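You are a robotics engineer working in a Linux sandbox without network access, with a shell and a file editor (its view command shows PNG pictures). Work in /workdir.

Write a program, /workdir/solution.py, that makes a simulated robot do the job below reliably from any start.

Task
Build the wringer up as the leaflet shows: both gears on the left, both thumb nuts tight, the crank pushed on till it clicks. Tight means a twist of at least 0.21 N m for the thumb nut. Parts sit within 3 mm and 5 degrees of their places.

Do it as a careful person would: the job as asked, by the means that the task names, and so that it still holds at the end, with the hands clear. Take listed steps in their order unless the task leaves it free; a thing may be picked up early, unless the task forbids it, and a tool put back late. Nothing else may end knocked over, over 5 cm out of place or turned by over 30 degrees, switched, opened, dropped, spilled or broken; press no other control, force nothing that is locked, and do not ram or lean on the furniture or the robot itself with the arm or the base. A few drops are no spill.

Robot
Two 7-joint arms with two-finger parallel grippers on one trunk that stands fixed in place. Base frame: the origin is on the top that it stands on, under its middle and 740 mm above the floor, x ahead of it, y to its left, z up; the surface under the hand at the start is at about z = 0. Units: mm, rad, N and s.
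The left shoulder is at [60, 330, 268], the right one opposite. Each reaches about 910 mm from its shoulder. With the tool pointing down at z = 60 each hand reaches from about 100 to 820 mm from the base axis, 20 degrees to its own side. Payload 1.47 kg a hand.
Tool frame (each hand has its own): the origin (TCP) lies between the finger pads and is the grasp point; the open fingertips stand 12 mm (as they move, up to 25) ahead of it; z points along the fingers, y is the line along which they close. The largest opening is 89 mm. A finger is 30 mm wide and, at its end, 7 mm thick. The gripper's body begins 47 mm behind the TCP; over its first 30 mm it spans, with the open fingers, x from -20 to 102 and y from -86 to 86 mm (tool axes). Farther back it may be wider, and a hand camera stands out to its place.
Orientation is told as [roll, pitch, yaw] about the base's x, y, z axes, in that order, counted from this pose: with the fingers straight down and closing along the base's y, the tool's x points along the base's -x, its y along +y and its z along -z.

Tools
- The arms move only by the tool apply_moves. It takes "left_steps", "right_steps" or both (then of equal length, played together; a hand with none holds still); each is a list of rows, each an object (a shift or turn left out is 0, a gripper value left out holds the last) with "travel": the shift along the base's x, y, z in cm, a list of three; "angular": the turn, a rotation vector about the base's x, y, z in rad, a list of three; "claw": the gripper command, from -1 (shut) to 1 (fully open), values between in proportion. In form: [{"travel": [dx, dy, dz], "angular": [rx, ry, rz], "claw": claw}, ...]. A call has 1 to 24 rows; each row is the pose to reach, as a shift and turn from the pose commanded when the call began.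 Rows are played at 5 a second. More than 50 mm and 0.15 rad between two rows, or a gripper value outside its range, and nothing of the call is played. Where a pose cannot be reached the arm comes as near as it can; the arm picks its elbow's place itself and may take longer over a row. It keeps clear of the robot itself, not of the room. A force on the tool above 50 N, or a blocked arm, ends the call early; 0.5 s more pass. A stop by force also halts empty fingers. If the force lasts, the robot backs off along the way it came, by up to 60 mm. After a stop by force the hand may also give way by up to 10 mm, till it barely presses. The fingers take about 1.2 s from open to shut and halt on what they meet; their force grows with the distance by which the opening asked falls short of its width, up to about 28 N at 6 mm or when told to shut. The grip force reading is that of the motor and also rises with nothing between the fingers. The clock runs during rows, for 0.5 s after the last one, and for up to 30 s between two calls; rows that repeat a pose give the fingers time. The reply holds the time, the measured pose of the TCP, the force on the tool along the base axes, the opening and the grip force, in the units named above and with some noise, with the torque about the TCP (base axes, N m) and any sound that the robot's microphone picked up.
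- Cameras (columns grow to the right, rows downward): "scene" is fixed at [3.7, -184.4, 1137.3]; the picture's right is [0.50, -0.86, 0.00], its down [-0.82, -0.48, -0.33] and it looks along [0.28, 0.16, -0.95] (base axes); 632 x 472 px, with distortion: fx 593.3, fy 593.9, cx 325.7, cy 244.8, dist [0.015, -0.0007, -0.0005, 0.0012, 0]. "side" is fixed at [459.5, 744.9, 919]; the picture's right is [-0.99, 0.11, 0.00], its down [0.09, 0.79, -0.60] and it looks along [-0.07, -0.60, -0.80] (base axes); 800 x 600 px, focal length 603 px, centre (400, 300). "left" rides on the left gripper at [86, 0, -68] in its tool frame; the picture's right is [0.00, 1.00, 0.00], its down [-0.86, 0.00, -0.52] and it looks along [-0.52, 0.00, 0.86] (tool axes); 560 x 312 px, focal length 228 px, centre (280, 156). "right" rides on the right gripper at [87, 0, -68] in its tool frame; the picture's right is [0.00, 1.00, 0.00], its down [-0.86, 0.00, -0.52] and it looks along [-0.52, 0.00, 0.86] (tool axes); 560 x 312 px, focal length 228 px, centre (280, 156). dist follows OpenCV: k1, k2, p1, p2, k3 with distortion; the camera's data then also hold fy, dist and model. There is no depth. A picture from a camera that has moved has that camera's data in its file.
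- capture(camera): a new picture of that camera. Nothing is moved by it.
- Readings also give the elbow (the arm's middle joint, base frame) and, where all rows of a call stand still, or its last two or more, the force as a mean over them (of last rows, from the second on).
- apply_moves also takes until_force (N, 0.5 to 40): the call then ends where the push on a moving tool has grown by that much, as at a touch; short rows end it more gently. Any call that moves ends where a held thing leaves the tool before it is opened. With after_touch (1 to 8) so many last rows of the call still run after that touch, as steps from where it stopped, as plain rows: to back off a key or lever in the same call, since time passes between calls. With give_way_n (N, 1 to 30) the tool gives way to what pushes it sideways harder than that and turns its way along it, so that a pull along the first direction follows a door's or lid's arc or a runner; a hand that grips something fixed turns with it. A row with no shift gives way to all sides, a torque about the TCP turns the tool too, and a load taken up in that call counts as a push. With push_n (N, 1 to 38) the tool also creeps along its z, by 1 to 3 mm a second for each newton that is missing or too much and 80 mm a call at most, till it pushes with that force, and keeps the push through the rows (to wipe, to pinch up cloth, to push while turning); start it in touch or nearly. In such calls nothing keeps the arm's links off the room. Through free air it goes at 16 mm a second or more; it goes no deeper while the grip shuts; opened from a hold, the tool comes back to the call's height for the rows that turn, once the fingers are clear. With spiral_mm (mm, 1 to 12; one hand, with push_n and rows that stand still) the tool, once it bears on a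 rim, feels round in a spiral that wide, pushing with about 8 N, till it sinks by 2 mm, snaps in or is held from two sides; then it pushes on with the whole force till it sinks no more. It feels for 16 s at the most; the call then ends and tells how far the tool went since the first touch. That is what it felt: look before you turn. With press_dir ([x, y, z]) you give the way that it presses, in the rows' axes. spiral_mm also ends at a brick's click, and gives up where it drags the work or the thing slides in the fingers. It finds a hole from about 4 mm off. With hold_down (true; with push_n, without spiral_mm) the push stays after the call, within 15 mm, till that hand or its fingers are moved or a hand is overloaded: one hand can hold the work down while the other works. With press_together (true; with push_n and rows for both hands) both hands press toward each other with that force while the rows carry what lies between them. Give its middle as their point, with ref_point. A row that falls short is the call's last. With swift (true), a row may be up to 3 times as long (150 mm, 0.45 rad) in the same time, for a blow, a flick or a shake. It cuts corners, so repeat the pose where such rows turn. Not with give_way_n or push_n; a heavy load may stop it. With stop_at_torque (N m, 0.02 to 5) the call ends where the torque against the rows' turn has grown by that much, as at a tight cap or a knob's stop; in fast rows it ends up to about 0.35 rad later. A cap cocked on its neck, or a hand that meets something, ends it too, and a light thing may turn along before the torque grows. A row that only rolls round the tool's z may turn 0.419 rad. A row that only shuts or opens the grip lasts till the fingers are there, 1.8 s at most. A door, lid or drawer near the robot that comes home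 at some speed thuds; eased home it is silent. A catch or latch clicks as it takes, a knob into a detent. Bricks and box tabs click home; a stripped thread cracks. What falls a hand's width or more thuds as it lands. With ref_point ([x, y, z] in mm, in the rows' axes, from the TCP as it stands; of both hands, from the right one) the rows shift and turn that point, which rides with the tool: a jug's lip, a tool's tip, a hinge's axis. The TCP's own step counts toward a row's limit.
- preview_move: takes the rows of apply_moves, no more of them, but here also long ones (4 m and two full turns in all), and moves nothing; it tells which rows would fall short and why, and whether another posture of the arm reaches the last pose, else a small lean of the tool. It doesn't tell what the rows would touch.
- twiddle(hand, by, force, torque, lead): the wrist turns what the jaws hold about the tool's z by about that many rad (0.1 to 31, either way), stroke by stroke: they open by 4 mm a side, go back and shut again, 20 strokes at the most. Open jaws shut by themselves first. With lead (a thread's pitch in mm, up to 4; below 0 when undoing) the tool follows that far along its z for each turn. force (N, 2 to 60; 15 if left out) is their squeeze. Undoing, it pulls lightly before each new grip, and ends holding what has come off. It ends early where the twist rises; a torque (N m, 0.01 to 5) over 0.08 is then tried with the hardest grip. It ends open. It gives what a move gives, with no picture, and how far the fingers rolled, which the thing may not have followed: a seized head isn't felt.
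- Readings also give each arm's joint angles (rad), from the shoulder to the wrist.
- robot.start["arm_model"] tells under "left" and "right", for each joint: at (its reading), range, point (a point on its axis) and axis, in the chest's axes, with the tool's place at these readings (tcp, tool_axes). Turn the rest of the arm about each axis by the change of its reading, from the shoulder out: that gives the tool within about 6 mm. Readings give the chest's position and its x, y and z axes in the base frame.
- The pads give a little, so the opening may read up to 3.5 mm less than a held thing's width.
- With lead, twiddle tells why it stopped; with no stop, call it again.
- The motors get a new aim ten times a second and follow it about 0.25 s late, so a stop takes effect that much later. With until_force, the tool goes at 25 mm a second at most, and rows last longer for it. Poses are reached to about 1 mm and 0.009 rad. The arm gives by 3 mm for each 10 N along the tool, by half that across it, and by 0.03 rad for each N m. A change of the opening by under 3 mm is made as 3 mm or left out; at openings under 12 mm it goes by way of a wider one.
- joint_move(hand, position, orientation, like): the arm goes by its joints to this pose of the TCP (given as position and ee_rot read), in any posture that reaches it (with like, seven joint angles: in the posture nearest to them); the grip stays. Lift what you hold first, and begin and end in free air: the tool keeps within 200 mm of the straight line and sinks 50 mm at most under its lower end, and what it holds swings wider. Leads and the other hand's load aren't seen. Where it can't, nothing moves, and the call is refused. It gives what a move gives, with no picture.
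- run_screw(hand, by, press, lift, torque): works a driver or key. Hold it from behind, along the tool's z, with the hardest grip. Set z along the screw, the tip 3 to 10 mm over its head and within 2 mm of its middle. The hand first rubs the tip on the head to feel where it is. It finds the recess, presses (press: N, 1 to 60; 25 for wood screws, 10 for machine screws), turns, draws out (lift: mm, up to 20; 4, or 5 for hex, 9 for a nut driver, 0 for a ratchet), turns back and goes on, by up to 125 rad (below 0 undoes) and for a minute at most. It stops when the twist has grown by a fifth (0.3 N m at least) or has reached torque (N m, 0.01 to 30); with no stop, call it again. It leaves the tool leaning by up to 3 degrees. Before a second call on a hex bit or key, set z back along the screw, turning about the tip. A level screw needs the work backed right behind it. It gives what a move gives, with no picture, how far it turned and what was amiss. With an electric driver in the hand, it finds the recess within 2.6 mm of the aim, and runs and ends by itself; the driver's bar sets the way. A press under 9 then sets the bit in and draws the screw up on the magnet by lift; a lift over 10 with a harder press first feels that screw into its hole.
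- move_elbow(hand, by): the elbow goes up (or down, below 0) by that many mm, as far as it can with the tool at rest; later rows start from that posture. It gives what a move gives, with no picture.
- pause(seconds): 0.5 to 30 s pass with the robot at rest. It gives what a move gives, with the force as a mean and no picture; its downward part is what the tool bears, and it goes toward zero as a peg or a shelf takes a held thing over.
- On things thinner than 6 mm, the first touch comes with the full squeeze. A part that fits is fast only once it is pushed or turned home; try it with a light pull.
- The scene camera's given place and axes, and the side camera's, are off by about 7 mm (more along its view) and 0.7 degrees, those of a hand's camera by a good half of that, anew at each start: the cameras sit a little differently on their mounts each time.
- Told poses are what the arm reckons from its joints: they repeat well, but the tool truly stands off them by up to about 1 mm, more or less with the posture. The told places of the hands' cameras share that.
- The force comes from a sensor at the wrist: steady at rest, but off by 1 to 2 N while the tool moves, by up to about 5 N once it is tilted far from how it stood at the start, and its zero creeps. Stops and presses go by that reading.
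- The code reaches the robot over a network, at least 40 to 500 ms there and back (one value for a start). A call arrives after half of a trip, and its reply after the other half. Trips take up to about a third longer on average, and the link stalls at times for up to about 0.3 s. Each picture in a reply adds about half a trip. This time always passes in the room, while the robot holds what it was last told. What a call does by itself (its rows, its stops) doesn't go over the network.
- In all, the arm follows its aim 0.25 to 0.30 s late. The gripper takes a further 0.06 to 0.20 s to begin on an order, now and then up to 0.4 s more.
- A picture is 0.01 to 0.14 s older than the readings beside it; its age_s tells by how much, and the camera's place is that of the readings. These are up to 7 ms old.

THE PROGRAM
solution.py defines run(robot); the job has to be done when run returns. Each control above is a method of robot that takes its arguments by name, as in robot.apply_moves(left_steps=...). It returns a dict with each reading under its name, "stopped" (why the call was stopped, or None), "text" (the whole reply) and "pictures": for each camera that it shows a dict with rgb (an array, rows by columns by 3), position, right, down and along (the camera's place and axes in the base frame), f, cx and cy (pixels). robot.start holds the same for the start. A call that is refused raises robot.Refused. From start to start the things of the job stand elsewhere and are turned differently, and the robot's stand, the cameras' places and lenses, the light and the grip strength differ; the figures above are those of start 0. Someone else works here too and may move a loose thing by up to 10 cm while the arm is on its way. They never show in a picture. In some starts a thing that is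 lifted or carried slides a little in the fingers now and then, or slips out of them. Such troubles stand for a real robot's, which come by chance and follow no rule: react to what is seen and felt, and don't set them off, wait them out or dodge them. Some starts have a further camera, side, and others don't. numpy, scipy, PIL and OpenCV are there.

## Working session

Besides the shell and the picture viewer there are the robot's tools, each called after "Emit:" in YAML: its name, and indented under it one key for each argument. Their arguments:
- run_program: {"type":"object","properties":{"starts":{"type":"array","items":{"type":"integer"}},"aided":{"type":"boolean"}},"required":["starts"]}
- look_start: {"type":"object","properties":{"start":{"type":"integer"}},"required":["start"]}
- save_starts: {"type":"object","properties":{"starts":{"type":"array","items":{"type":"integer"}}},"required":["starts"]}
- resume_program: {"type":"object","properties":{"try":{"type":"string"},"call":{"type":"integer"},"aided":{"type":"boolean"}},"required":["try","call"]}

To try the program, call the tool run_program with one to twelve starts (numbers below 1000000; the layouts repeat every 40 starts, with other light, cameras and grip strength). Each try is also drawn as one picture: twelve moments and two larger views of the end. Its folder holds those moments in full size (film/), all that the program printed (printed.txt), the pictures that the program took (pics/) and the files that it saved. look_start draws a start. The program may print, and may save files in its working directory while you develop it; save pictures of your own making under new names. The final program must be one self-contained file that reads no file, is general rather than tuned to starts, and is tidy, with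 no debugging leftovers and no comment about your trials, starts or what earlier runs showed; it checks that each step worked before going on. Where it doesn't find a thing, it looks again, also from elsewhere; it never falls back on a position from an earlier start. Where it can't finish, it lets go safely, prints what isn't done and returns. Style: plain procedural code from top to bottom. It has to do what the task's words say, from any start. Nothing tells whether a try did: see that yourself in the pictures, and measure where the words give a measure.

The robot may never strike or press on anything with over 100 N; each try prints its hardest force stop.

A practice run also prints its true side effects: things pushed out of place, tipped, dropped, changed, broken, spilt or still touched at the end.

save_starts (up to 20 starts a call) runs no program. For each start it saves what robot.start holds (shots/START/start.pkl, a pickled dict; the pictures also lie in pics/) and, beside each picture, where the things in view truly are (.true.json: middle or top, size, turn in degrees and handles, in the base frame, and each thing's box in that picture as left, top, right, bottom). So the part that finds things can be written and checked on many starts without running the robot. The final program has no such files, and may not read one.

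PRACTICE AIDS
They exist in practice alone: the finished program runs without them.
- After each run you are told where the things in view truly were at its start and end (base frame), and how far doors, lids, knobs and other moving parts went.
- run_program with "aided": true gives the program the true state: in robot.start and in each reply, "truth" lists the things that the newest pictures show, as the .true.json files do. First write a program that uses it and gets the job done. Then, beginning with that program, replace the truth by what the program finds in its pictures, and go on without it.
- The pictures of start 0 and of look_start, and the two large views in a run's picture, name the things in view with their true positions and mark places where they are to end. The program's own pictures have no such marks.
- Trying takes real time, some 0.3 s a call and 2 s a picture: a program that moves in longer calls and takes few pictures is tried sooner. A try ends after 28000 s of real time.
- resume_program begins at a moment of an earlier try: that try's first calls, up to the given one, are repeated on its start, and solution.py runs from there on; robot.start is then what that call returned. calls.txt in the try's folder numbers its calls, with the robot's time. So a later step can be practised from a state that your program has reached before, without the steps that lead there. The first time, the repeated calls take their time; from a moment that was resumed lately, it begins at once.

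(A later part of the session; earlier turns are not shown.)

```bash
cd /workdir && ls && wc -l src/*.py dev.py && cat build.sh && cat src/00_head.py src/10_geom.py src/20_parts.py
```

```text
__pycache__
armfit.py
build.sh
c1.py
cal.pkl
carve.py
carve2.py
colstat.py
dev.py
frameP.pkl
grid.py
kin0.py
leaf.py
lib.py
maps.py
meas.py
mframe.py
mparts.py
o1.txt
o2.txt
pics
runs
shots
show.py
solution.py
src
start0
stats.py
t_cal.py
t_cal2.py
t_close.py
t_crop.py
t_det.py
t_map.py
t_meas.py
t_ortho.py
t_plan.py
t_plan0.py
t_route.py
t_view.py
t_x.py
tri.py
v
vox.pkl
x1.py
x2.py
x3.py
x4.py
x5.py
xlib.py
   35 src/00_head.py
  178 src/10_geom.py
  148 src/20_parts.py
  236 src/30_arm.py
  134 src/35_move.py
  319 src/40_see.py
  216 src/45_map.py
  181 src/50_hold.py
  140 src/60_fit.py
   26 src/70_run.py
   76 dev.py
 1689 total
#!/bin/bash
# usage: build.sh [extra files...]  -> solution.py
cd /workdir; cat src/[0-9]*.py "$@" > solution.py; python3 -m py_compile solution.py && wc -l solution.py
"""Builds the bench wringer in the order of its leaflet.

The hand cameras find the frame and the parts and fit solid models to their edges. One hand carries
each part to just above its place, both cameras measure it there against the frame, and it goes in
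under a force guard. Lengths are in mm, poses are 4 x 4 matrices in the base frame.
"""
import functools
import itertools
from types import SimpleNamespace as Record

import cv2
import numpy as np
from scipy.ndimage import map_coordinates
from scipy.sparse.csgraph import shortest_path
from scipy.spatial.transform import Rotation

HANDS = ("left", "right")
OTHER = {"left": "right", "right": "left"}
X, Y, Z = np.eye(3)
FINGERS_DOWN = np.diag([-1.0, 1.0, -1.0])
WIDE_OPEN = 89.0
EDGE_STEP = 1.2
MAP_CELL = 2.5
WORK_SPAN = 570
BOTH = (1, -1)
PAIRS = list(itertools.product(BOTH, BOTH))
HOLE, STEEL, DARK, GREEN, BRASS, BLUE, RED, ORANGE, TAN, CREAM, WHITE = range(11)

world = Record()


class Setback(Exception):
    """A move or a step did not work out."""


# ---------------------------------------------------------------- poses and solids

def pose(position=(0, 0, 0), rotation=np.eye(3)):
    matrix = np.eye(4)
    matrix[:3, :3], matrix[:3, 3] = rotation, position
    return matrix


def shift(x=0, y=0, z=0):
    return pose((x, y, z))


def turn(axis, degrees):
    return pose(rotation=Rotation.from_rotvec(np.radians(degrees) * np.asarray(axis, float)).as_matrix())


def unit(vectors):
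    vectors = np.asarray(vectors, float)
    return vectors / np.maximum(np.linalg.norm(vectors, axis=-1, keepdims=True), 1e-9)


def invert(matrix):
    return pose(-matrix[:3, 3] @ matrix[:3, :3], matrix[:3, :3].T)


def carry(matrix, points):
    return points @ matrix[:3, :3].T + matrix[:3, 3]


def nudge(matrix, change):
    """The pose after a shift and a turn in its own axes."""
    return matrix @ pose(change[:3], Rotation.from_rotvec(change[3:]).as_matrix())


def difference(start, end):
    """The shift and the rotation vector, in base axes, from one pose to another."""
    return end[:3, 3] - start[:3, 3], Rotation.from_matrix(end[:3, :3] @ start[:3, :3].T).as_rotvec()


def apart(first, second):
    return float(np.linalg.norm(first[:3, 3] - second[:3, 3]))


def squared_up(columns):
    left, _, right = np.linalg.svd(np.column_stack(columns))
    return left @ right


def box(x0, x1, y0, y1, z0, z1, tint):
    low, high = np.array([x0, y0, z0], float), np.array([x1, y1, z1], float)
    return [*(low + high) / 2, *np.abs(high - low) / 2, -1, tint]


def rod(axis, a, b, radius, start, end, tint):
    """A cylinder along axis 0, 1 or 2; a and b are its other two coordinates."""
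    return [*np.insert([float(a), b], axis, (start + end) / 2),
            *np.insert([float(radius), radius], axis, abs(end - start) / 2), axis, tint]


def solid(pieces):
    rows = np.array(pieces, float)
    centre, half, axis = rows[:, :3], rows[:, 3:6], rows[:, 6].astype(int)
    return Record(centre=centre, half=half, axis=axis, tint=rows[:, 7].astype(int),
                  round=(axis[:, None] >= 0) & (axis[:, None] != np.arange(3)),
                  low=(centre - half).min(0), high=(centre + half).max(0), balls=None, creases=None, hulls=None)


def distance(shape, points):
    """Signed distance of points from a solid, in the solid's own axes."""
    offset = np.abs(points[:, None] - shape.centre)
    radial = np.sqrt((offset ** 2 * shape.round).sum(2, keepdims=True))
    over = np.where(shape.round, radial, offset) - shape.half
    outside = (np.maximum(over, 0) ** 2 * np.where(shape.round, 0.5, 1)).sum(2)
    return (np.sqrt(outside) + np.minimum(over.max(2), 0)).min(1)


def crossing(start, ray):
    """Where rays enter and leave the cube of half side one."""
    near, far = (-1 - start) / ray, (1 - start) / ray
    return np.maximum(np.minimum(near, far).max(-1), 0), np.minimum(np.maximum(near, far).min(-1), 1)


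def blocked(shape, eye, points, grow=-0.2):
    """Which points the solid hides from the eye."""
    ray, size = eye - points + 1e-9, (shape.high - shape.low) / 2 + grow
    hit = np.less(*crossing((points - (shape.high + shape.low) / 2) / size, ray / size))
    half = np.maximum(shape.half + grow, 0.01)
    start, ray = (points[hit, None] - shape.centre) / half, ray[hit, None] / half
    enter, leave = crossing(start, ray)
    a, b = (ray * ray * shape.round).sum(2) + 1e-12, (ray * start * shape.round).sum(2)
    gap = b * b - a * ((start * start * shape.round).sum(2) - 1)
    root = np.sqrt(np.maximum(gap, 0))
    hit[hit] = ((gap > 0) & (np.maximum(enter, (-b - root) / a) < np.minimum(leave, (-b + root) / a))).any(1)
    return hit


def balls(shape):
    """Rows of x, y, z and radius that fill a solid."""
    if shape.balls is None:
        rows = []
        for centre, half, curved, tint in zip(shape.centre, shape.half, shape.round, shape.tint):
            radius = half.min()
            if tint != HOLE:
                counts = np.ceil(2 * (half - radius) / max(1.4 * radius, 7)).astype(int) + 1
                grid = np.array(list(itertools.product(
                    *(np.linspace(radius - h, h - radius, n) for h, n in zip(half, counts)))))
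                reach = np.linalg.norm(grid * curved, axis=1, keepdims=True)
                grid = np.where(curved, grid * np.minimum(1, (half - radius) / np.maximum(reach, 1e-6)), grid)
                rows += [[*(centre + point), radius] for point in grid]
        shape.balls = np.array(rows)
    return shape.balls


def hulls(shape):
    """For each piece, 24 points that span it."""
    if shape.hulls is None:
        ring = np.radians(np.arange(24) // 2 * 30)
        drum = np.column_stack([np.tile(BOTH, 12), np.cos(ring), np.sin(ring)])
        cube = np.array(list(itertools.product(BOTH, repeat=3)) * 3)
        shape.hulls = np.array([centre + half * (cube if axis < 0 else np.roll(drum, axis, 1))
                                for centre, half, axis in zip(shape.centre, shape.half, shape.axis)])
    return shape.hulls


def spaced(half):
    count = max(int(2 * half / EDGE_STEP), 1)
    return ((np.arange(count) + 0.5) / count * 2 - 1)[:, None] * half


def edge_rows(points, along, outward, tint):
    return np.column_stack([points, *np.broadcast_arrays(along, outward, points)[:2], np.full(len(points), tint)])


def creases(shape):
    """Rows of point, direction, outward direction and tint along the solid's sharp edges."""
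    if shape.creases is None:
        rows = []
        for centre, half, axis, tint in zip(shape.centre, shape.half, shape.axis, shape.tint):
            lines = []
            for index in range(3):
                along, first, second = np.roll(np.eye(3), -index, 0)
                if axis < 0:
                    lines += [(centre + spaced(half[index]) * along + (a * first + b * second) * half,
                               along, a * first, b * second) for a, b in PAIRS]
                elif axis == index:
                    angles = spaced(np.pi * (half @ first)) / (half @ first)
                    radial = np.cos(angles) * first + np.sin(angles) * second
                    lines += [(centre + (radial + end * along) * half, np.cross(along, radial), radial, end * along)
                              for end in BOTH]
            for points, along, first, second in lines:
                sharp = sum(distance(shape, points + 0.08 * (a * first + b * second)) < 0 for a, b in PAIRS) == 1
                outward, shade = (-first, shape.tint[0]) if tint == HOLE else (unit(first + second), tint)
                rows.append(edge_rows(points, along, outward, shade)[sharp])
        shape.creases = np.vstack(rows)
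    return shape.creases


def limbs(shape, eye):
    """The same rows along the lines where round pieces turn away from the eye."""
    rows = [np.zeros((0, 10))]
    for centre, half, axis, tint in zip(shape.centre, shape.half, shape.axis, shape.tint):
        along, first, second = np.roll(np.eye(3), -axis, 0)
        a, b = (eye - centre) @ first, (eye - centre) @ second
        if axis >= 0 and tint != HOLE and np.hypot(a, b) > 1.05 * (half @ first):
            for angle in np.arctan2(b, a) + np.array(BOTH) * np.arccos((half @ first) / np.hypot(a, b)):
                radial = np.cos(angle) * first + np.sin(angle) * second
                rows.append(edge_rows(centre + spaced(half[axis]) * along + radial * half, along, radial, tint))
    return np.vstack(rows)


def corners(shape):
    return np.array(list(itertools.product(*zip(shape.low, shape.high))))


def middle(thing):
    return carry(thing.pose, (thing.shape.low + thing.shape.high) / 2)


# ---------------------------------------------------------------- the things of the job

HALF_TURNS = [turn(Z, 0), turn(Z, 180)]
ALL_TURNS = [turn(Z, angle) for angle in range(0, 360, 30)]


def fingertip(width):
    """How far the fingertips stand ahead of the TCP at this opening."""
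    return np.sqrt(55 ** 2 - (width / 2 - 9) ** 2) - 30


@functools.cache
def gripper(width, camera=True):
    tip, pad = fingertip(width), width / 2
    swing = np.arcsin((pad - 9) / 55) + 0.42
    pieces = []
    for side in BOTH:
        root, joint = np.array([pad + 11, tip - 45]), np.array([pad + 26, tip - 61])
        knuckle = np.array([35 + 51 * np.sin(swing), -91 + 51 * np.cos(swing)])
        pieces += [box(-15.5, 15.5, side * pad, side * (pad + 7.5), tip - 39, tip, DARK),
                   box(-8.5, 8.5, side * (pad + 4), side * (pad + 13.5), tip - 45, tip - 10, DARK),
                   rod(0, side * root[0], root[1], 6.5, -13, 13, DARK)]
        pieces += [rod(0, side * y, z, 8, -8, 8, DARK)
                   for y, z in ((root + joint) / 2, joint, (joint + knuckle) / 2, knuckle)]
    pieces += [box(-21, 21, -52, 52, -59, -47, WHITE), box(-27, 27, -54, 54, -107, -53, WHITE),
               box(-38, 38, -50, 50, -165, -89, WHITE), box(-62, -32, -20, 20, -125, -83, DARK)]
    if camera:
        pieces += [box(72, 108, -16, 16, -100, -63, DARK), box(36, 80, -10, 10, -132, -95, DARK)]
    return solid(pieces)


def grasp(tips, closing, approach, width):
    """A way to hold a part: the tool's pose in the part's axes, with the fingertips' middle at tips."""
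    closing, approach = unit(closing), unit(approach)
    axes = np.column_stack([np.cross(closing, approach), closing, approach])
    return Record(pose=pose(np.asarray(tips) - approach * fingertip(width), axes), width=width)


def from_above(height, width, raised):
    """Grasps across y with the fingertips at a height: upright, and leaning with the tips raised by so much."""
    return [grasp((0, 0, height + raised * abs(side)), Y, 0.36 * side * X - Z, width) for side in (0, *BOTH)]


def channel(height):
    """The four flanges by which a fork or a block rides on the posts."""
    return [box(a * 11, a * 18, b * 8, b * 11.5, 0, height, BRASS) for a, b in PAIRS]


def roller(tint, shaft_end):
    return [rod(1, 0, 0, 18, -95, 95, tint), rod(1, 0, 0, 6, -shaft_end, 125, STEEL),
            rod(1, 0, 0, 18.5, 124, 134, STEEL)]


def kind(name, tint, pieces, grasps=(), count=1, rests=(), twins=HALF_TURNS[:1], turns=360, rack=0,
         pinches=(), ready=-Z):
    """A kind of thing, in the axes that it has in the wringer.

    grasps are those that can fit it; rests are the directions that can point down when it lies,
    from the usual one on, and ready is the one that it is fitted from; twins are the turns that leave it as it is; turns is
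    the range in degrees over which it looks different; rack is the height of its rack; pinches are
    the middle, the direction and the width of each pair of faces that the pads can hold.
    """
    return Record(name=name, tint=tint, shape=solid(pieces), grasps=list(grasps), count=count,
                  rests=[unit(down) for down in rests or [-Z]], twins=twins, turns=turns, rack=rack,
                  pinches=list(pinches), ready=ready)


FRAME = kind("frame", GREEN, [box(-62, 62, -126, 126, 0, 10, GREEN)] + [
    piece for s in BOTH for piece in (
        box(-27, 27, s * 103, s * 117, 9, 76, GREEN), box(-25, 25, s * 91.5, s * 95.5, 9, 15, GREEN),
        box(s * 43.5, s * 47.5, -60, 60, 9, 15, GREEN), rod(2, 20, s * 110, 4, 159, 182, STEEL),
        rod(2, -20, s * 110, 4, 159, 173, STEEL))] + [
    piece for a, s in PAIRS for piece in (
        box(a * 13, a * 27, s * 103, s * 117, 75, 160, GREEN), box(a * 26, a * 76, s * 103, s * 117, 74, 88, GREEN),
        rod(2, a * 58, s * 110, 3, 87, 100, STEEL))])
LEAFLET = kind("leaflet", WHITE, [box(0, 3, -210, 210, 0, 299, WHITE)], rests=[(0.47, 0, -0.883)])
LEAFLET_STAND = solid([box(z * 0.53 - 5, 195, -212, 212, z, z + 27, WHITE) for z in range(0, 265, 27)])
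CRADLE = solid([box(-27, 27, s * 52, s * 68, -30, 0, DARK) for s in BOTH] + [box(-37, 37, -70, 70, -30, -25, DARK)])
RACK = solid([box(-36, 36, s * 58, s * 76, -12, -0.5, DARK) for s in BOTH] + [box(-36, 36, -70, 70, -12, -8, DARK)])

PAN = kind("drip pan", WHITE,
           [box(-41, 41, -89, 89, 0, 2.5, WHITE)] + [box(s * 39, s * 42, -90, 90, 0, 20, WHITE) for s in BOTH]
           + [box(-42, 42, s * 87, s * 90, 0, 20, WHITE) for s in BOTH],
           [grasp((40.5, -12 * s, 7.5), s * X, -Z, 3) for s in BOTH], twins=HALF_TURNS, turns=180,
           pinches=[((s * 40.5, 0, 13), X, 3) for s in BOTH] + [((0, s * 88.5, 13), Y, 3) for s in BOTH])
FORK = kind("bearing fork", BRASS,
            [box(-12, 12, -11.5, 11.5, 0, 6, BRASS)] + [box(s * 7, s * 12, -11.5, 11.5, 0, 50, BRASS) for s in BOTH]
            + channel(50), from_above(39.5, 23, 1), count=2, rests=[-Z, X, Y, Z], twins=HALF_TURNS,
            turns=180, pinches=[((0, 0, 25), Y, 23), ((0, 0, 25), X, 36)])
ROLLER_GRASPS = [grasp((0, -10 * s, -8), s * X, -Z, 36) for s in BOTH]
DRIVEN = kind("driven roller", ORANGE, roller(ORANGE, 143), ROLLER_GRASPS, rack=12, pinches=[((0, 0, 0), X, 36)])
TOP = kind("top roller", CREAM, roller(CREAM, 126), ROLLER_GRASPS, rack=12, pinches=[((0, 0, 0), X, 36)])
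BLOCK = kind("pressure block", BRASS,
             [box(-12, 12, -11.5, 11.5, 0, 12, BRASS), rod(2, 0, 0, 4, 11, 22, STEEL)] + channel(12),
             from_above(6, 23, 1.5), count=2, rests=[-Z, X, Y], twins=HALF_TURNS, turns=180,
             pinches=[((0, 0, 7), Y, 23), ((0, 0, 7), X, 36)])
SPRING = kind("pressure spring", BLUE, [rod(2, 0, 0, 8.4, 0, 18, BLUE), rod(2, 0, 0, 5, -0.12, 18.12, HOLE)],
              from_above(10.5, 17, 0), count=2, rests=[-Z, X], twins=ALL_TURNS, turns=0,
              pinches=[((0, 0, 9), Y, 17)])
BAR = kind("top bar", RED,
           [box(-28, 28, -122, 122, 0, 10, RED)] + [rod(2, a * 20, s * 110, 5, -0.12, 10.12, HOLE) for a, s in PAIRS],
           [grasp((0, 0, 0), s * X, -Z, 56) for s in BOTH], turns=180, rack=12,
           pinches=[((0, 0, 5), X, 56)])
NUT = kind("thumb nut", BRASS, [rod(2, 0, 0, 13.7, 0, 13, BRASS), rod(2, 0, 0, 4, -0.12, 13.12, HOLE)],
           [grasp((0, 0, 3), Y, -Z, 27)], count=2, rests=[-Z, X], twins=ALL_TURNS, turns=0,
           pinches=[((0, 0, 6.5), Y, 27)])
BOARD = kind("feed board", TAN,
             [box(-21, 21, -122, 122, 0, 8, TAN)] + [rod(2, 0, s * 110, 4, -0.12, 8.12, HOLE) for s in BOTH],
             [grasp((0, 0, 2.5), s * X, -Z, 42) for s in BOTH], count=2, rests=[-Z, (1, 0, -1.8), (-1, 0, -1.8)],
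             turns=180, rack=12, pinches=[((0, 0, 4), X, 42)])
CRANK = kind("crank", RED,
             [rod(1, 0, 0, 12, -22, 0, RED), box(-6.4, 6.4, -18.8, -5.8, -70, 0, RED),
              rod(1, 0, -70, 10, -19.5, -2, RED), rod(1, 0, -70, 9.5, -40, -19, DARK),
              rod(1, 0, -70, 11.5, -70, -39, DARK)],
             [grasp((0, -1 - 15.5 * np.sin(lean) - 3, -4 * np.sin(lean)), X, (0, np.cos(lean), -np.sin(lean)), 24)
              for lean in (0.2, 0.35, 0.5)],
             rests=[X, -X, Y], ready=Y, pinches=[((0, -55, -70), Z, 23), ((0, -11, 0), X, 24)])
FAMILIES = [BOARD], [BAR], [DRIVEN], [TOP], [PAN], [CRANK], [FORK, BLOCK, NUT], [SPRING]
KINDS = sum(FAMILIES, [])




def step(name, kind, seat, clear, entry, way=Z, release=None, push=10):
    """A step of the leaflet, in the frame's axes.

    The part is let go at release, which is its seat unless told. It comes there along the way, first
    stopping so many mm off to be clear of the frame, and again just before its entry.
    """
    return Record(name=name, kind=kind, seat=seat, release=seat if release is None else release, way=way,
                  stops=(clear, (clear + entry) / 2, entry, entry / 2, 0), push=push)


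SIDES = (("left", 110), ("right", -110))
BOARD_LEAN = 24
STEPS = [
    step("drip pan", PAN, shift(0, 0, 10), 205, 12),
    *(step(f"{side} bearing fork", FORK, shift(0, y, 76), 135, 90) for side, y in SIDES),
    step("driven roller", DRIVEN, shift(0, 0, 88), 135, 52),
    step("top roller", TOP, shift(0, 0, 124), 100, 16),
    *(step(f"{side} pressure block", BLOCK, shift(0, y, 130), 73, 28, release=shift(0, y, 138)) for side, y in SIDES),
    *(step(f"{side} spring", SPRING, shift(0, y, 142), 70, 22) for side, y in SIDES),
    step("top bar", BAR, shift(0, 0, 160), 52, 28),
    *(step(f"{side} thumb nut", NUT, shift(20, y, 170), 32, 6, release=shift(20, y, 182), push=5) for side, y in SIDES),
    *(step(f"{side} feed board", BOARD, shift(s * 58, 0, 88), 130, 12, turn(Y, s * BOARD_LEAN)[:3, 2],
           shift(s * 58, 0, 100) @ turn(Y, s * BOARD_LEAN) @ shift(z=-3), 6)
      for side, s in (("near", -1), ("far", 1))),
    step("crank", CRANK, shift(0, -124, 88), 70, 26, -Y, push=38)]
```

```bash
cd /workdir && cat src/30_arm.py src/35_move.py
```

```text
# ---------------------------------------------------------------- the arms and the room that they need

# Link, place from the shoulder with all joints at zero, and radius; the left arm is the mirror image.
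ARM_BALLS = np.array([
    (0, 0, 0, -290, 68), (0, 0, 0, -230, 47), (0, 0, 0, -190, 47), (0, 0, 0, -150, 47), (1, 0, 0, -100, 47),
    (1, 0, 5, -50, 51), (1, 0, 10, 0, 56), (2, 0, 68, 0, 57), (2, 0, 66, 55, 56), (2, 0, 55, 110, 55),
    (2, 0, 15, 155, 50), (2, 0, 0, 190, 48), (3, 5, 0, 225, 48), (3, 45, 10, 280, 55), (4, 52, -50, 293, 48),
    (4, 35, -52, 345, 46), (4, 0, -45, 395, 45), (4, -25, -5, 430, 47), (4, -25, 0, 465, 43),
    (5, -25, -20, 510, 32), (5, -25, -48, 550, 27), (5, -25, -48, 590, 28), (5, -25, -35, 635, 42),
    (6, -25, 20, 635, 45), (6, -65, 0, 632, 43), (6, -101, 0, 635, 45), (6, -101, 0, 675, 43),
    (6, -101, 0, 710, 41)])
ARM_LINKS = ARM_BALLS[:, 0]
MAST = solid([rod(2, 0, 0, 60, 0, 160, DARK), box(-90, 35, -45, 45, 150, 260, DARK)]
             + [rod(2, -25 - 0.25 * (z - 204), 0, 35, z - 40, z + 40, DARK) for z in range(280, 720, 80)]
             + [box(-250, 120, -260, 260, 760, 1200, DARK)])
CLUTTER = Record(shape=solid([box(-200, 1200, -1500, 1500, -50, 45, DARK)]), pose=np.eye(4))
TRANSIT_GAP = 20


def model_arm(start, hand):
    model, chest = start["arm_model"][hand], np.array(start["chest position"])
    axes, points = unit(model["axis"]), np.array(model["point"]) + chest
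    twists = np.zeros((7, 4, 4))
    twists[:, :3, :3] = [np.cross(np.eye(3), axis) for axis in axes]
    twists[:, :3, 3] = np.cross(points, axes)
    arm = Record(axes=axes, points=points, twists=twists, at=np.array(model["at"]), shoulder=points[1],
                 limits=np.array(model["range"]).T, tool=pose(model["tcp"] + chest, squared_up(model["tool_axes"])))
    places = ARM_BALLS[:, 1:4] * [1, -np.sign(arm.shoulder[1]), 1] + arm.shoulder
    upright = link_poses(arm, np.zeros((1, 7)))[0]
    arm.balls = np.array([[*carry(invert(upright[link]), place), 1] for link, place in zip(ARM_LINKS, places)])
    return arm


def link_poses(arm, joints):
    angles = (joints - arm.at)[:, :, None, None]
    steps = np.eye(4) + np.sin(angles) * arm.twists + (1 - np.cos(angles)) * (arm.twists @ arm.twists)
    links = np.tile(np.eye(4), (len(joints), 8, 1, 1))
    for index in range(7):
        links[:, index + 1] = links[:, index] @ steps[:, index]
    return links


def tool_poses(arm, joints):
    return link_poses(arm, joints)[:, 7] @ arm.tool


def jacobians(arm, joints):
    links = link_poses(arm, joints)
    tools = links[:, 7] @ arm.tool
    axes = (links[:, :7, :3, :3] @ arm.axes[:, :, None])[..., 0]
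    points = (links[:, :7, :3, :3] @ arm.points[:, :, None])[..., 0] + links[:, :7, :3, 3]
    return tools, np.concatenate([np.cross(axes, tools[:, None, :3, 3] - points) / 300, axes], 2)


def solve(arm, target, joints, rounds, wrap=False):
    """Moves each row of joints the shortest way to the tool pose; also tells which got there in good shape."""
    for _ in range(rounds):
        tools, columns = jacobians(arm, joints)
        error = np.hstack([(target[:3, 3] - tools[:, :3, 3]) / 300,
                           Rotation.from_matrix(target[:3, :3] @ tools[:, :3, :3].transpose(0, 2, 1)).as_rotvec()])
        square = columns.transpose(0, 2, 1) @ columns
        there = np.abs(error).max(1) < 1e-3
        if there.all():
            break
        step = (columns @ np.linalg.solve(square + 1e-3 * np.eye(6), error[..., None]))[..., 0]
        joints = joints + step * np.minimum(1, 0.5 / np.maximum(np.abs(step).max(1, keepdims=True), 1e-9))
        if wrap:
            joints[:, ::2] = (joints[:, ::2] + np.pi) % (2 * np.pi) - np.pi
            joints[:, 1::2] = np.clip(joints[:, 1::2], *arm.limits[:, 1::2])
    inside = ((joints > arm.limits[0] + 0.07) & (joints < arm.limits[1] - 0.07)).all(1)
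    return joints, there & inside & (np.linalg.eigvalsh(square)[:, 0] > 0.1 ** 2)


def joints_of(hand):
    return np.array(world.reading[hand + "_joint angles"])


def tool_of(hand):
    angles = Rotation.from_euler("xyz", world.reading[hand + "_ee_rot"])
    return pose(world.reading[hand + "_position"], angles.as_matrix() @ FINGERS_DOWN)


def opening_of(hand):
    return float(np.clip(world.reading[hand + "_gripper_width"], 0, WIDE_OPEN))


def hand_balls(width, load=None):
    """The balls of a gripper and of the part in it, in tool axes."""
    rows = balls(gripper(round(width)))
    if load is None:
        return rows
    held = balls(load.shape)
    return np.vstack([rows, np.column_stack([carry(load.grip, held[:, :3]), held[:, 3]])])


def placed_balls(hand, joints, rows):
    """The centres of an arm's balls, followed by those of its hand, for each row of joints; and their radii."""
    arm = world.arms[hand]
    links = link_poses(arm, joints)
    tools = links[:, 7] @ arm.tool
    own = (links[:, ARM_LINKS] @ arm.balls[:, :, None])[..., :3, 0]
    carried = rows[:, :3] @ tools[:, :3, :3].transpose(0, 2, 1) + tools[:, None, :3, 3]
    return np.concatenate([own, carried], 1), np.concatenate([ARM_BALLS[:, 4], rows[:, 3]])


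def obstacles(without=None):
    loose = [part for part in world.parts if part is not without and part.sure and part.hand is None]
    return world.fixtures + loose


def room(points, radii, things, gap=0.0):
    """How far each ball stays from the table and, beyond the gap, from the things."""
    flat, size = points.reshape(-1, 3), np.broadcast_to(radii, points.shape[:-1]).reshape(-1)
    free, size = flat[:, 2] - size, size + gap
    for thing in things:
        local = carry(invert(thing.pose), flat)
        near = np.maximum(thing.shape.low - local, local - thing.shape.high).max(1) - size < 20
        if near.any():
            free[near] = np.minimum(free[near], distance(thing.shape, local[near]) - size[near])
    return free.reshape(points.shape[:-1])


def between(points, radii, others, other_radii):
    """The least gap between two sets of balls, for each row."""
    square = ((points ** 2).sum(-1)[..., None] + (others ** 2).sum(-1)[..., None, :]
              - 2 * points @ others.swapaxes(-1, -2))
    return (np.sqrt(np.maximum(square, 0)) - radii[:, None] - other_radii).min((-1, -2))


def hand_margins(rows):
    """The fingers may come very near to things; the rest of the hand keeps a little more."""
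    return np.where((rows[:, 2] > -55) & (rows[:, 3] < 10), 0.4, 3.5)


def hand_fits(tools, rows, things, gap):
    points = np.array([carry(tool, rows[:, :3]) for tool in tools])
    return room(points, rows[:, 3] + hand_margins(rows), things, gap).min() >= 0


def other_arm(hand):
    other = OTHER[hand]
    points, radii = placed_balls(other, joints_of(other)[None], hand_balls(opening_of(other), world.load[other]))
    return points[0], radii


def slack(hand, joints, rows, things, gap, company=None):
    """How much room is left beyond what is needed, for each row of joints."""
    points, radii = placed_balls(hand, joints, rows)
    links = np.concatenate([ARM_LINKS, np.full(len(rows), 7)])
    margins = np.concatenate([np.full(len(ARM_LINKS), 14), hand_margins(rows)])
    moving = links > 1
    free = [room(points[:, moving], (radii + margins)[moving], things, gap).min(1)]
    for far, near, need in ((links >= 5, links <= 2, 8), (links == 4, links <= 1, 5),
                            (links == 7, (links == 3) | (links == 4), 8)):
        free.append(between(points[:, far], radii[far], points[:, near], radii[near]) - need)
    if company is None:
        company = ARM_BALLS[:7, 1:4] * [1, 0, 1] + world.arms[OTHER[hand]].shoulder, ARM_BALLS[:7, 4]
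    free.append(between(points, radii, *company) - 30)
    return np.min(free, 0)


def posture(hand, path, rows, things, gap, company=None, spare=0.0):
    """The most comfortable joints that take the tool along the poses of path, or None.

    spare is the turn in rad that the last joint has to have left to either side.
    """
    arm = world.arms[hand]
    wrist = path[-1][:3, 3] - 247 * path[-1][:3, 2] - arm.shoulder
    if np.linalg.norm(wrist) > 725 or not hand_fits(path, rows, things, gap):
        return None
    heading = np.arctan2(wrist[1], wrist[0]) * arm.axes[0, 2]
    seeds = np.array([(heading - 0.5 * swivel, -0.2, swivel, 1.9, roll, bend, spin)
                      for swivel in (0, 0.5, -0.5, 1.3, -1.3) for spin in (-2.1, 0, 2.1)
                      for roll, bend in ((0, 1.5), (1.6, 1.2), (-1.6, 1.2), (0, -0.8))])
    joints, good = solve(arm, path[-1], seeds, 25, wrap=True)
    track = [joints[good & (np.abs(joints[:, 6]) < arm.limits[1, 6] - spare)]]
    for target in path[-2::-1]:
        if len(track[0]):
            joints, good = solve(arm, target, track[0], 8)
            good &= np.abs(joints - track[0]).max(1) < 0.9
            track = [step[good] for step in [joints] + track]
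    track = np.stack(track, 1)
    cost = (np.abs(track[:, -1]) @ [0.1, 0, 0.6, 0, 0.4, 0, 0.1]
            + 3 * np.maximum(0.35 - np.minimum(track - arm.limits[0], arm.limits[1] - track).min(1), 0).sum(1))
    for index in np.argsort(cost)[:20]:
        if slack(hand, track[index], rows, things, gap, company).min() >= 0:
            return Record(hand=hand, path=path, track=track[index], cost=cost[index], rows=rows)
    return None


def route(hand, goal, barred):
    """Postures from here to the goal with clear, straight joint moves between them, or None."""
    arm, start = world.arms[hand], joints_of(hand)
    rows, company = hand_balls(opening_of(hand), world.load[hand]), other_arm(hand)
    things = obstacles() + world.unknown + [CLUTTER]
    nodes = [start, goal]
    for end, height in itertools.product((start, goal), (70, 180, 300)):
        nodes.append(solve(arm, shift(z=height) @ tool_poses(arm, end[None])[0], end[None], 10)[0][0])
    blend = world.dice.uniform(-0.1, 1.1, (300, 7))
    scatter = world.dice.normal(size=(300, 7)) * np.linspace(0.1, 0.9, 300)[:, None]
    nodes = np.clip(np.vstack([nodes, start + blend * (goal - start) + scatter]),
                    arm.limits[0] + 0.03, arm.limits[1] - 0.03)
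    free = slack(hand, nodes, rows, things, TRANSIT_GAP, company)
    keep = np.flatnonzero((free >= 0) | (np.arange(len(nodes)) < 2))[:70]
    nodes, free = nodes[keep], np.minimum(free[keep], 0)
    lengths = np.linalg.norm((nodes[:, None] - nodes) * [1, 1, 1, 1, 0.7, 0.7, 0.4], axis=2) + 0.5
    lengths[0, [any(np.allclose(node, bad, atol=0.02) for bad in barred) for node in nodes]] = np.inf

    @functools.cache
    def clear(first, second):
        sweep = np.abs(nodes[second] - nodes[first]) @ [600, 600, 500, 500, 300, 300, 130]
        share = np.linspace(0, 1, int(sweep / 25) + 3)
        joints = nodes[first] + share[:, None] * (nodes[second] - nodes[first])
        places = tool_poses(arm, joints)[:, :3, 3]
        if (np.linalg.norm(places - places[0] - share[:, None] * (places[-1] - places[0]), axis=1).max() > 170
                or places[:, 2].min() < min(places[0, 2], places[-1, 2]) - 35):
            return False
        covered = np.linalg.norm(places[:, None] - places[[0, -1]], axis=2)
        allowed = np.minimum((free[[first, second]] - 2 + 0.15 * covered).min(1), 0)
        return all((slack(hand, joints[part::4], rows, things, TRANSIT_GAP, company) >= allowed[part::4]).all()
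                   for part in range(min(4, len(joints))))

    for _ in range(500):
        before = shortest_path(lengths, indices=0, return_predecessors=True)[1]
        if before[1] < 0:
            return None
        chain = [1]
        while chain[0]:
            chain.insert(0, before[chain[0]])
        closed = next((leg for leg in itertools.pairwise(chain) if not clear(*sorted(leg))), None)
        if closed is None:
            return nodes[chain[1:]]
        lengths[closed] = lengths[closed[::-1]] = np.inf
    return None


# ---------------------------------------------------------------- moving

def act(control, **arguments):
    """Calls a control of the robot, and notices when a carried part is gone."""
    world.reading = getattr(world.robot, control)(**arguments)
    for hand, part in world.load.items():
        if part is not None and opening_of(hand) < part.width - 6:
            let_go(part, sure=False)
            raise Setback(f"the {part.kind.name} left the {hand} hand")
    return world.reading


def let_go(part, sure):
    """Enters in the map that a part is no longer held."""
    world.load[part.hand] = None
    part.pose, part.hand, part.sure = tool_of(part.hand) @ part.grip, None, sure


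def glide(hand, target, step=25.0, guard=None, **options):
    """Moves the tool in a straight line; tells whether it arrived without a stop."""
    if guard:
        options["until_force"] = guard
    while True:
        travel, spin = difference(tool_of(hand), target)
        count = int(max(np.linalg.norm(travel) / step, np.linalg.norm(spin) / 0.08)) + 1
        rows = [{"travel": (travel * index / count / 10).tolist(), "angular": (spin * index / count).tolist()}
                for index in range(1, min(count, 24) + 1)]
        expected = pose(travel * len(rows) / count + tool_of(hand)[:3, 3])
        if act("apply_moves", **{hand + "_steps": rows}, **options)["stopped"] or apart(tool_of(hand), expected) > 6:
            return False
        if count <= 24:
            return True


def settle(hand, target, within=0.3):
    """Trims the tool's pose till the readings agree with the target."""
    for _ in range(4):
        travel, spin = difference(tool_of(hand), target)
        if np.linalg.norm(travel) < within and np.linalg.norm(spin) < within / 150:
            break
        if not glide(hand, target, 10, guard=8):
            return False
    return True


def set_opening(hand, width):
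    claw = float(np.clip(2 * width / WIDE_OPEN - 1, -1, 1))
    act("apply_moves", **{hand + "_steps": [{"claw": claw}] * 2})


def go(plan):
    """Brings a hand by its joints to the start of a planned track, with the other arm out of the way."""
    hand, barred = plan.hand, []
    if between(*placed_balls(hand, plan.track, plan.rows), *other_arm(hand)).min() < 30:
        park(OTHER[hand])
    for attempt in range(6):
        if np.abs(joints_of(hand) - plan.track[0]).max() < 0.02:
            return
        stops = route(hand, plan.track[0], barred)
        if stops is None:
            if attempt == 1 and plan is not world.parking[hand]:
                park(OTHER[hand])
            continue
        for joints, tool in zip(stops, tool_poses(world.arms[hand], stops)):
            angles = Rotation.from_matrix(tool[:3, :3] @ FINGERS_DOWN).as_euler("xyz")
            try:
                reply = act("joint_move", hand=hand, position=tool[:3, 3].tolist(), orientation=angles.tolist(),
                            like=joints.tolist())
            except world.robot.Refused:
                barred.append(joints)
                break
            if reply["stopped"]:
                raise Setback(f"the {hand} arm was stopped on its way: {reply['stopped']}")
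        else:
            return
    raise Setback(f"no clear way for the {hand} arm")


def park(hand):
    go(world.parking[hand])


def plan_parking(hand):
    shoulder = world.arms[hand].shoulder
    side = np.sign(shoulder[1])
    tool = pose(shoulder + [190, side * 240, 130], FINGERS_DOWN)
    plans = [posture(hand, [tool @ turn(Z, angle)], hand_balls(WIDE_OPEN), [], TRANSIT_GAP) for angle in (90, -90, 180)]
    return min(filter(None, plans), key=lambda plan: plan.cost)


def camera_pose(target, reach, heading, dip, roll=0):
    """A camera that looks at the target from a distance, along a heading and so many degrees downward."""
    level = pose(rotation=np.column_stack([-Y, -Z, X]))
    return pose(target) @ turn(Z, heading) @ turn(Y, dip) @ level @ turn(Z, roll) @ shift(z=-reach)


def aim(hand, camera, company=None):
    """A plan that puts a hand's camera at this pose, or None."""
    tool = camera @ invert(world.lenses[hand] @ world.mounts[hand])
    return posture(hand, [tool], hand_balls(WIDE_OPEN), obstacles() + world.unknown + [CLUTTER], TRANSIT_GAP, company)


def aims(hand, target, stances, company=None):
    """The plans that look at a target from all round, for pairs of distance and dip."""
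    cameras = [camera_pose(target, reach, heading, dip, roll)
               for (reach, dip), heading, roll in itertools.product(stances, range(0, 360, 45), (0, 180))]
    return list(filter(None, (aim(hand, camera, company) for camera in cameras)))


def effort(plan):
    return plan.cost + 0.15 * np.abs(plan.track[0] - joints_of(plan.hand)).max()


def view_from(plan):
    go(plan)
    if opening_of(plan.hand) < WIDE_OPEN - 4:
        set_opening(plan.hand, WIDE_OPEN)
    return snap(plan.hand)[0]


def wake_up(robot):
    start = robot.start
    world.robot, world.reading, world.dice = robot, start, np.random.default_rng(0)
    world.arms = {hand: model_arm(start, hand) for hand in HANDS}
    world.mounts, world.load = {hand: np.eye(4) for hand in HANDS}, dict.fromkeys(HANDS)
    world.lenses = {hand: invert(tool_of(hand)) @ told_camera(start["pictures"][hand]) for hand in HANDS}
    world.optics = {hand: {"focal": picture["f"], "centre": np.array([picture["cx"], picture["cy"]]) - 0.5,
                           "size": np.array(picture["rgb"].shape[1::-1])}
                    for hand, picture in start["pictures"].items()}
    world.parts, world.racks, world.unknown, world.fixtures = [], [], [], [Record(shape=MAST, pose=np.eye(4))]
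    world.way_out = dict.fromkeys(HANDS)
    world.parking = {hand: plan_parking(hand) for hand in HANDS}
```

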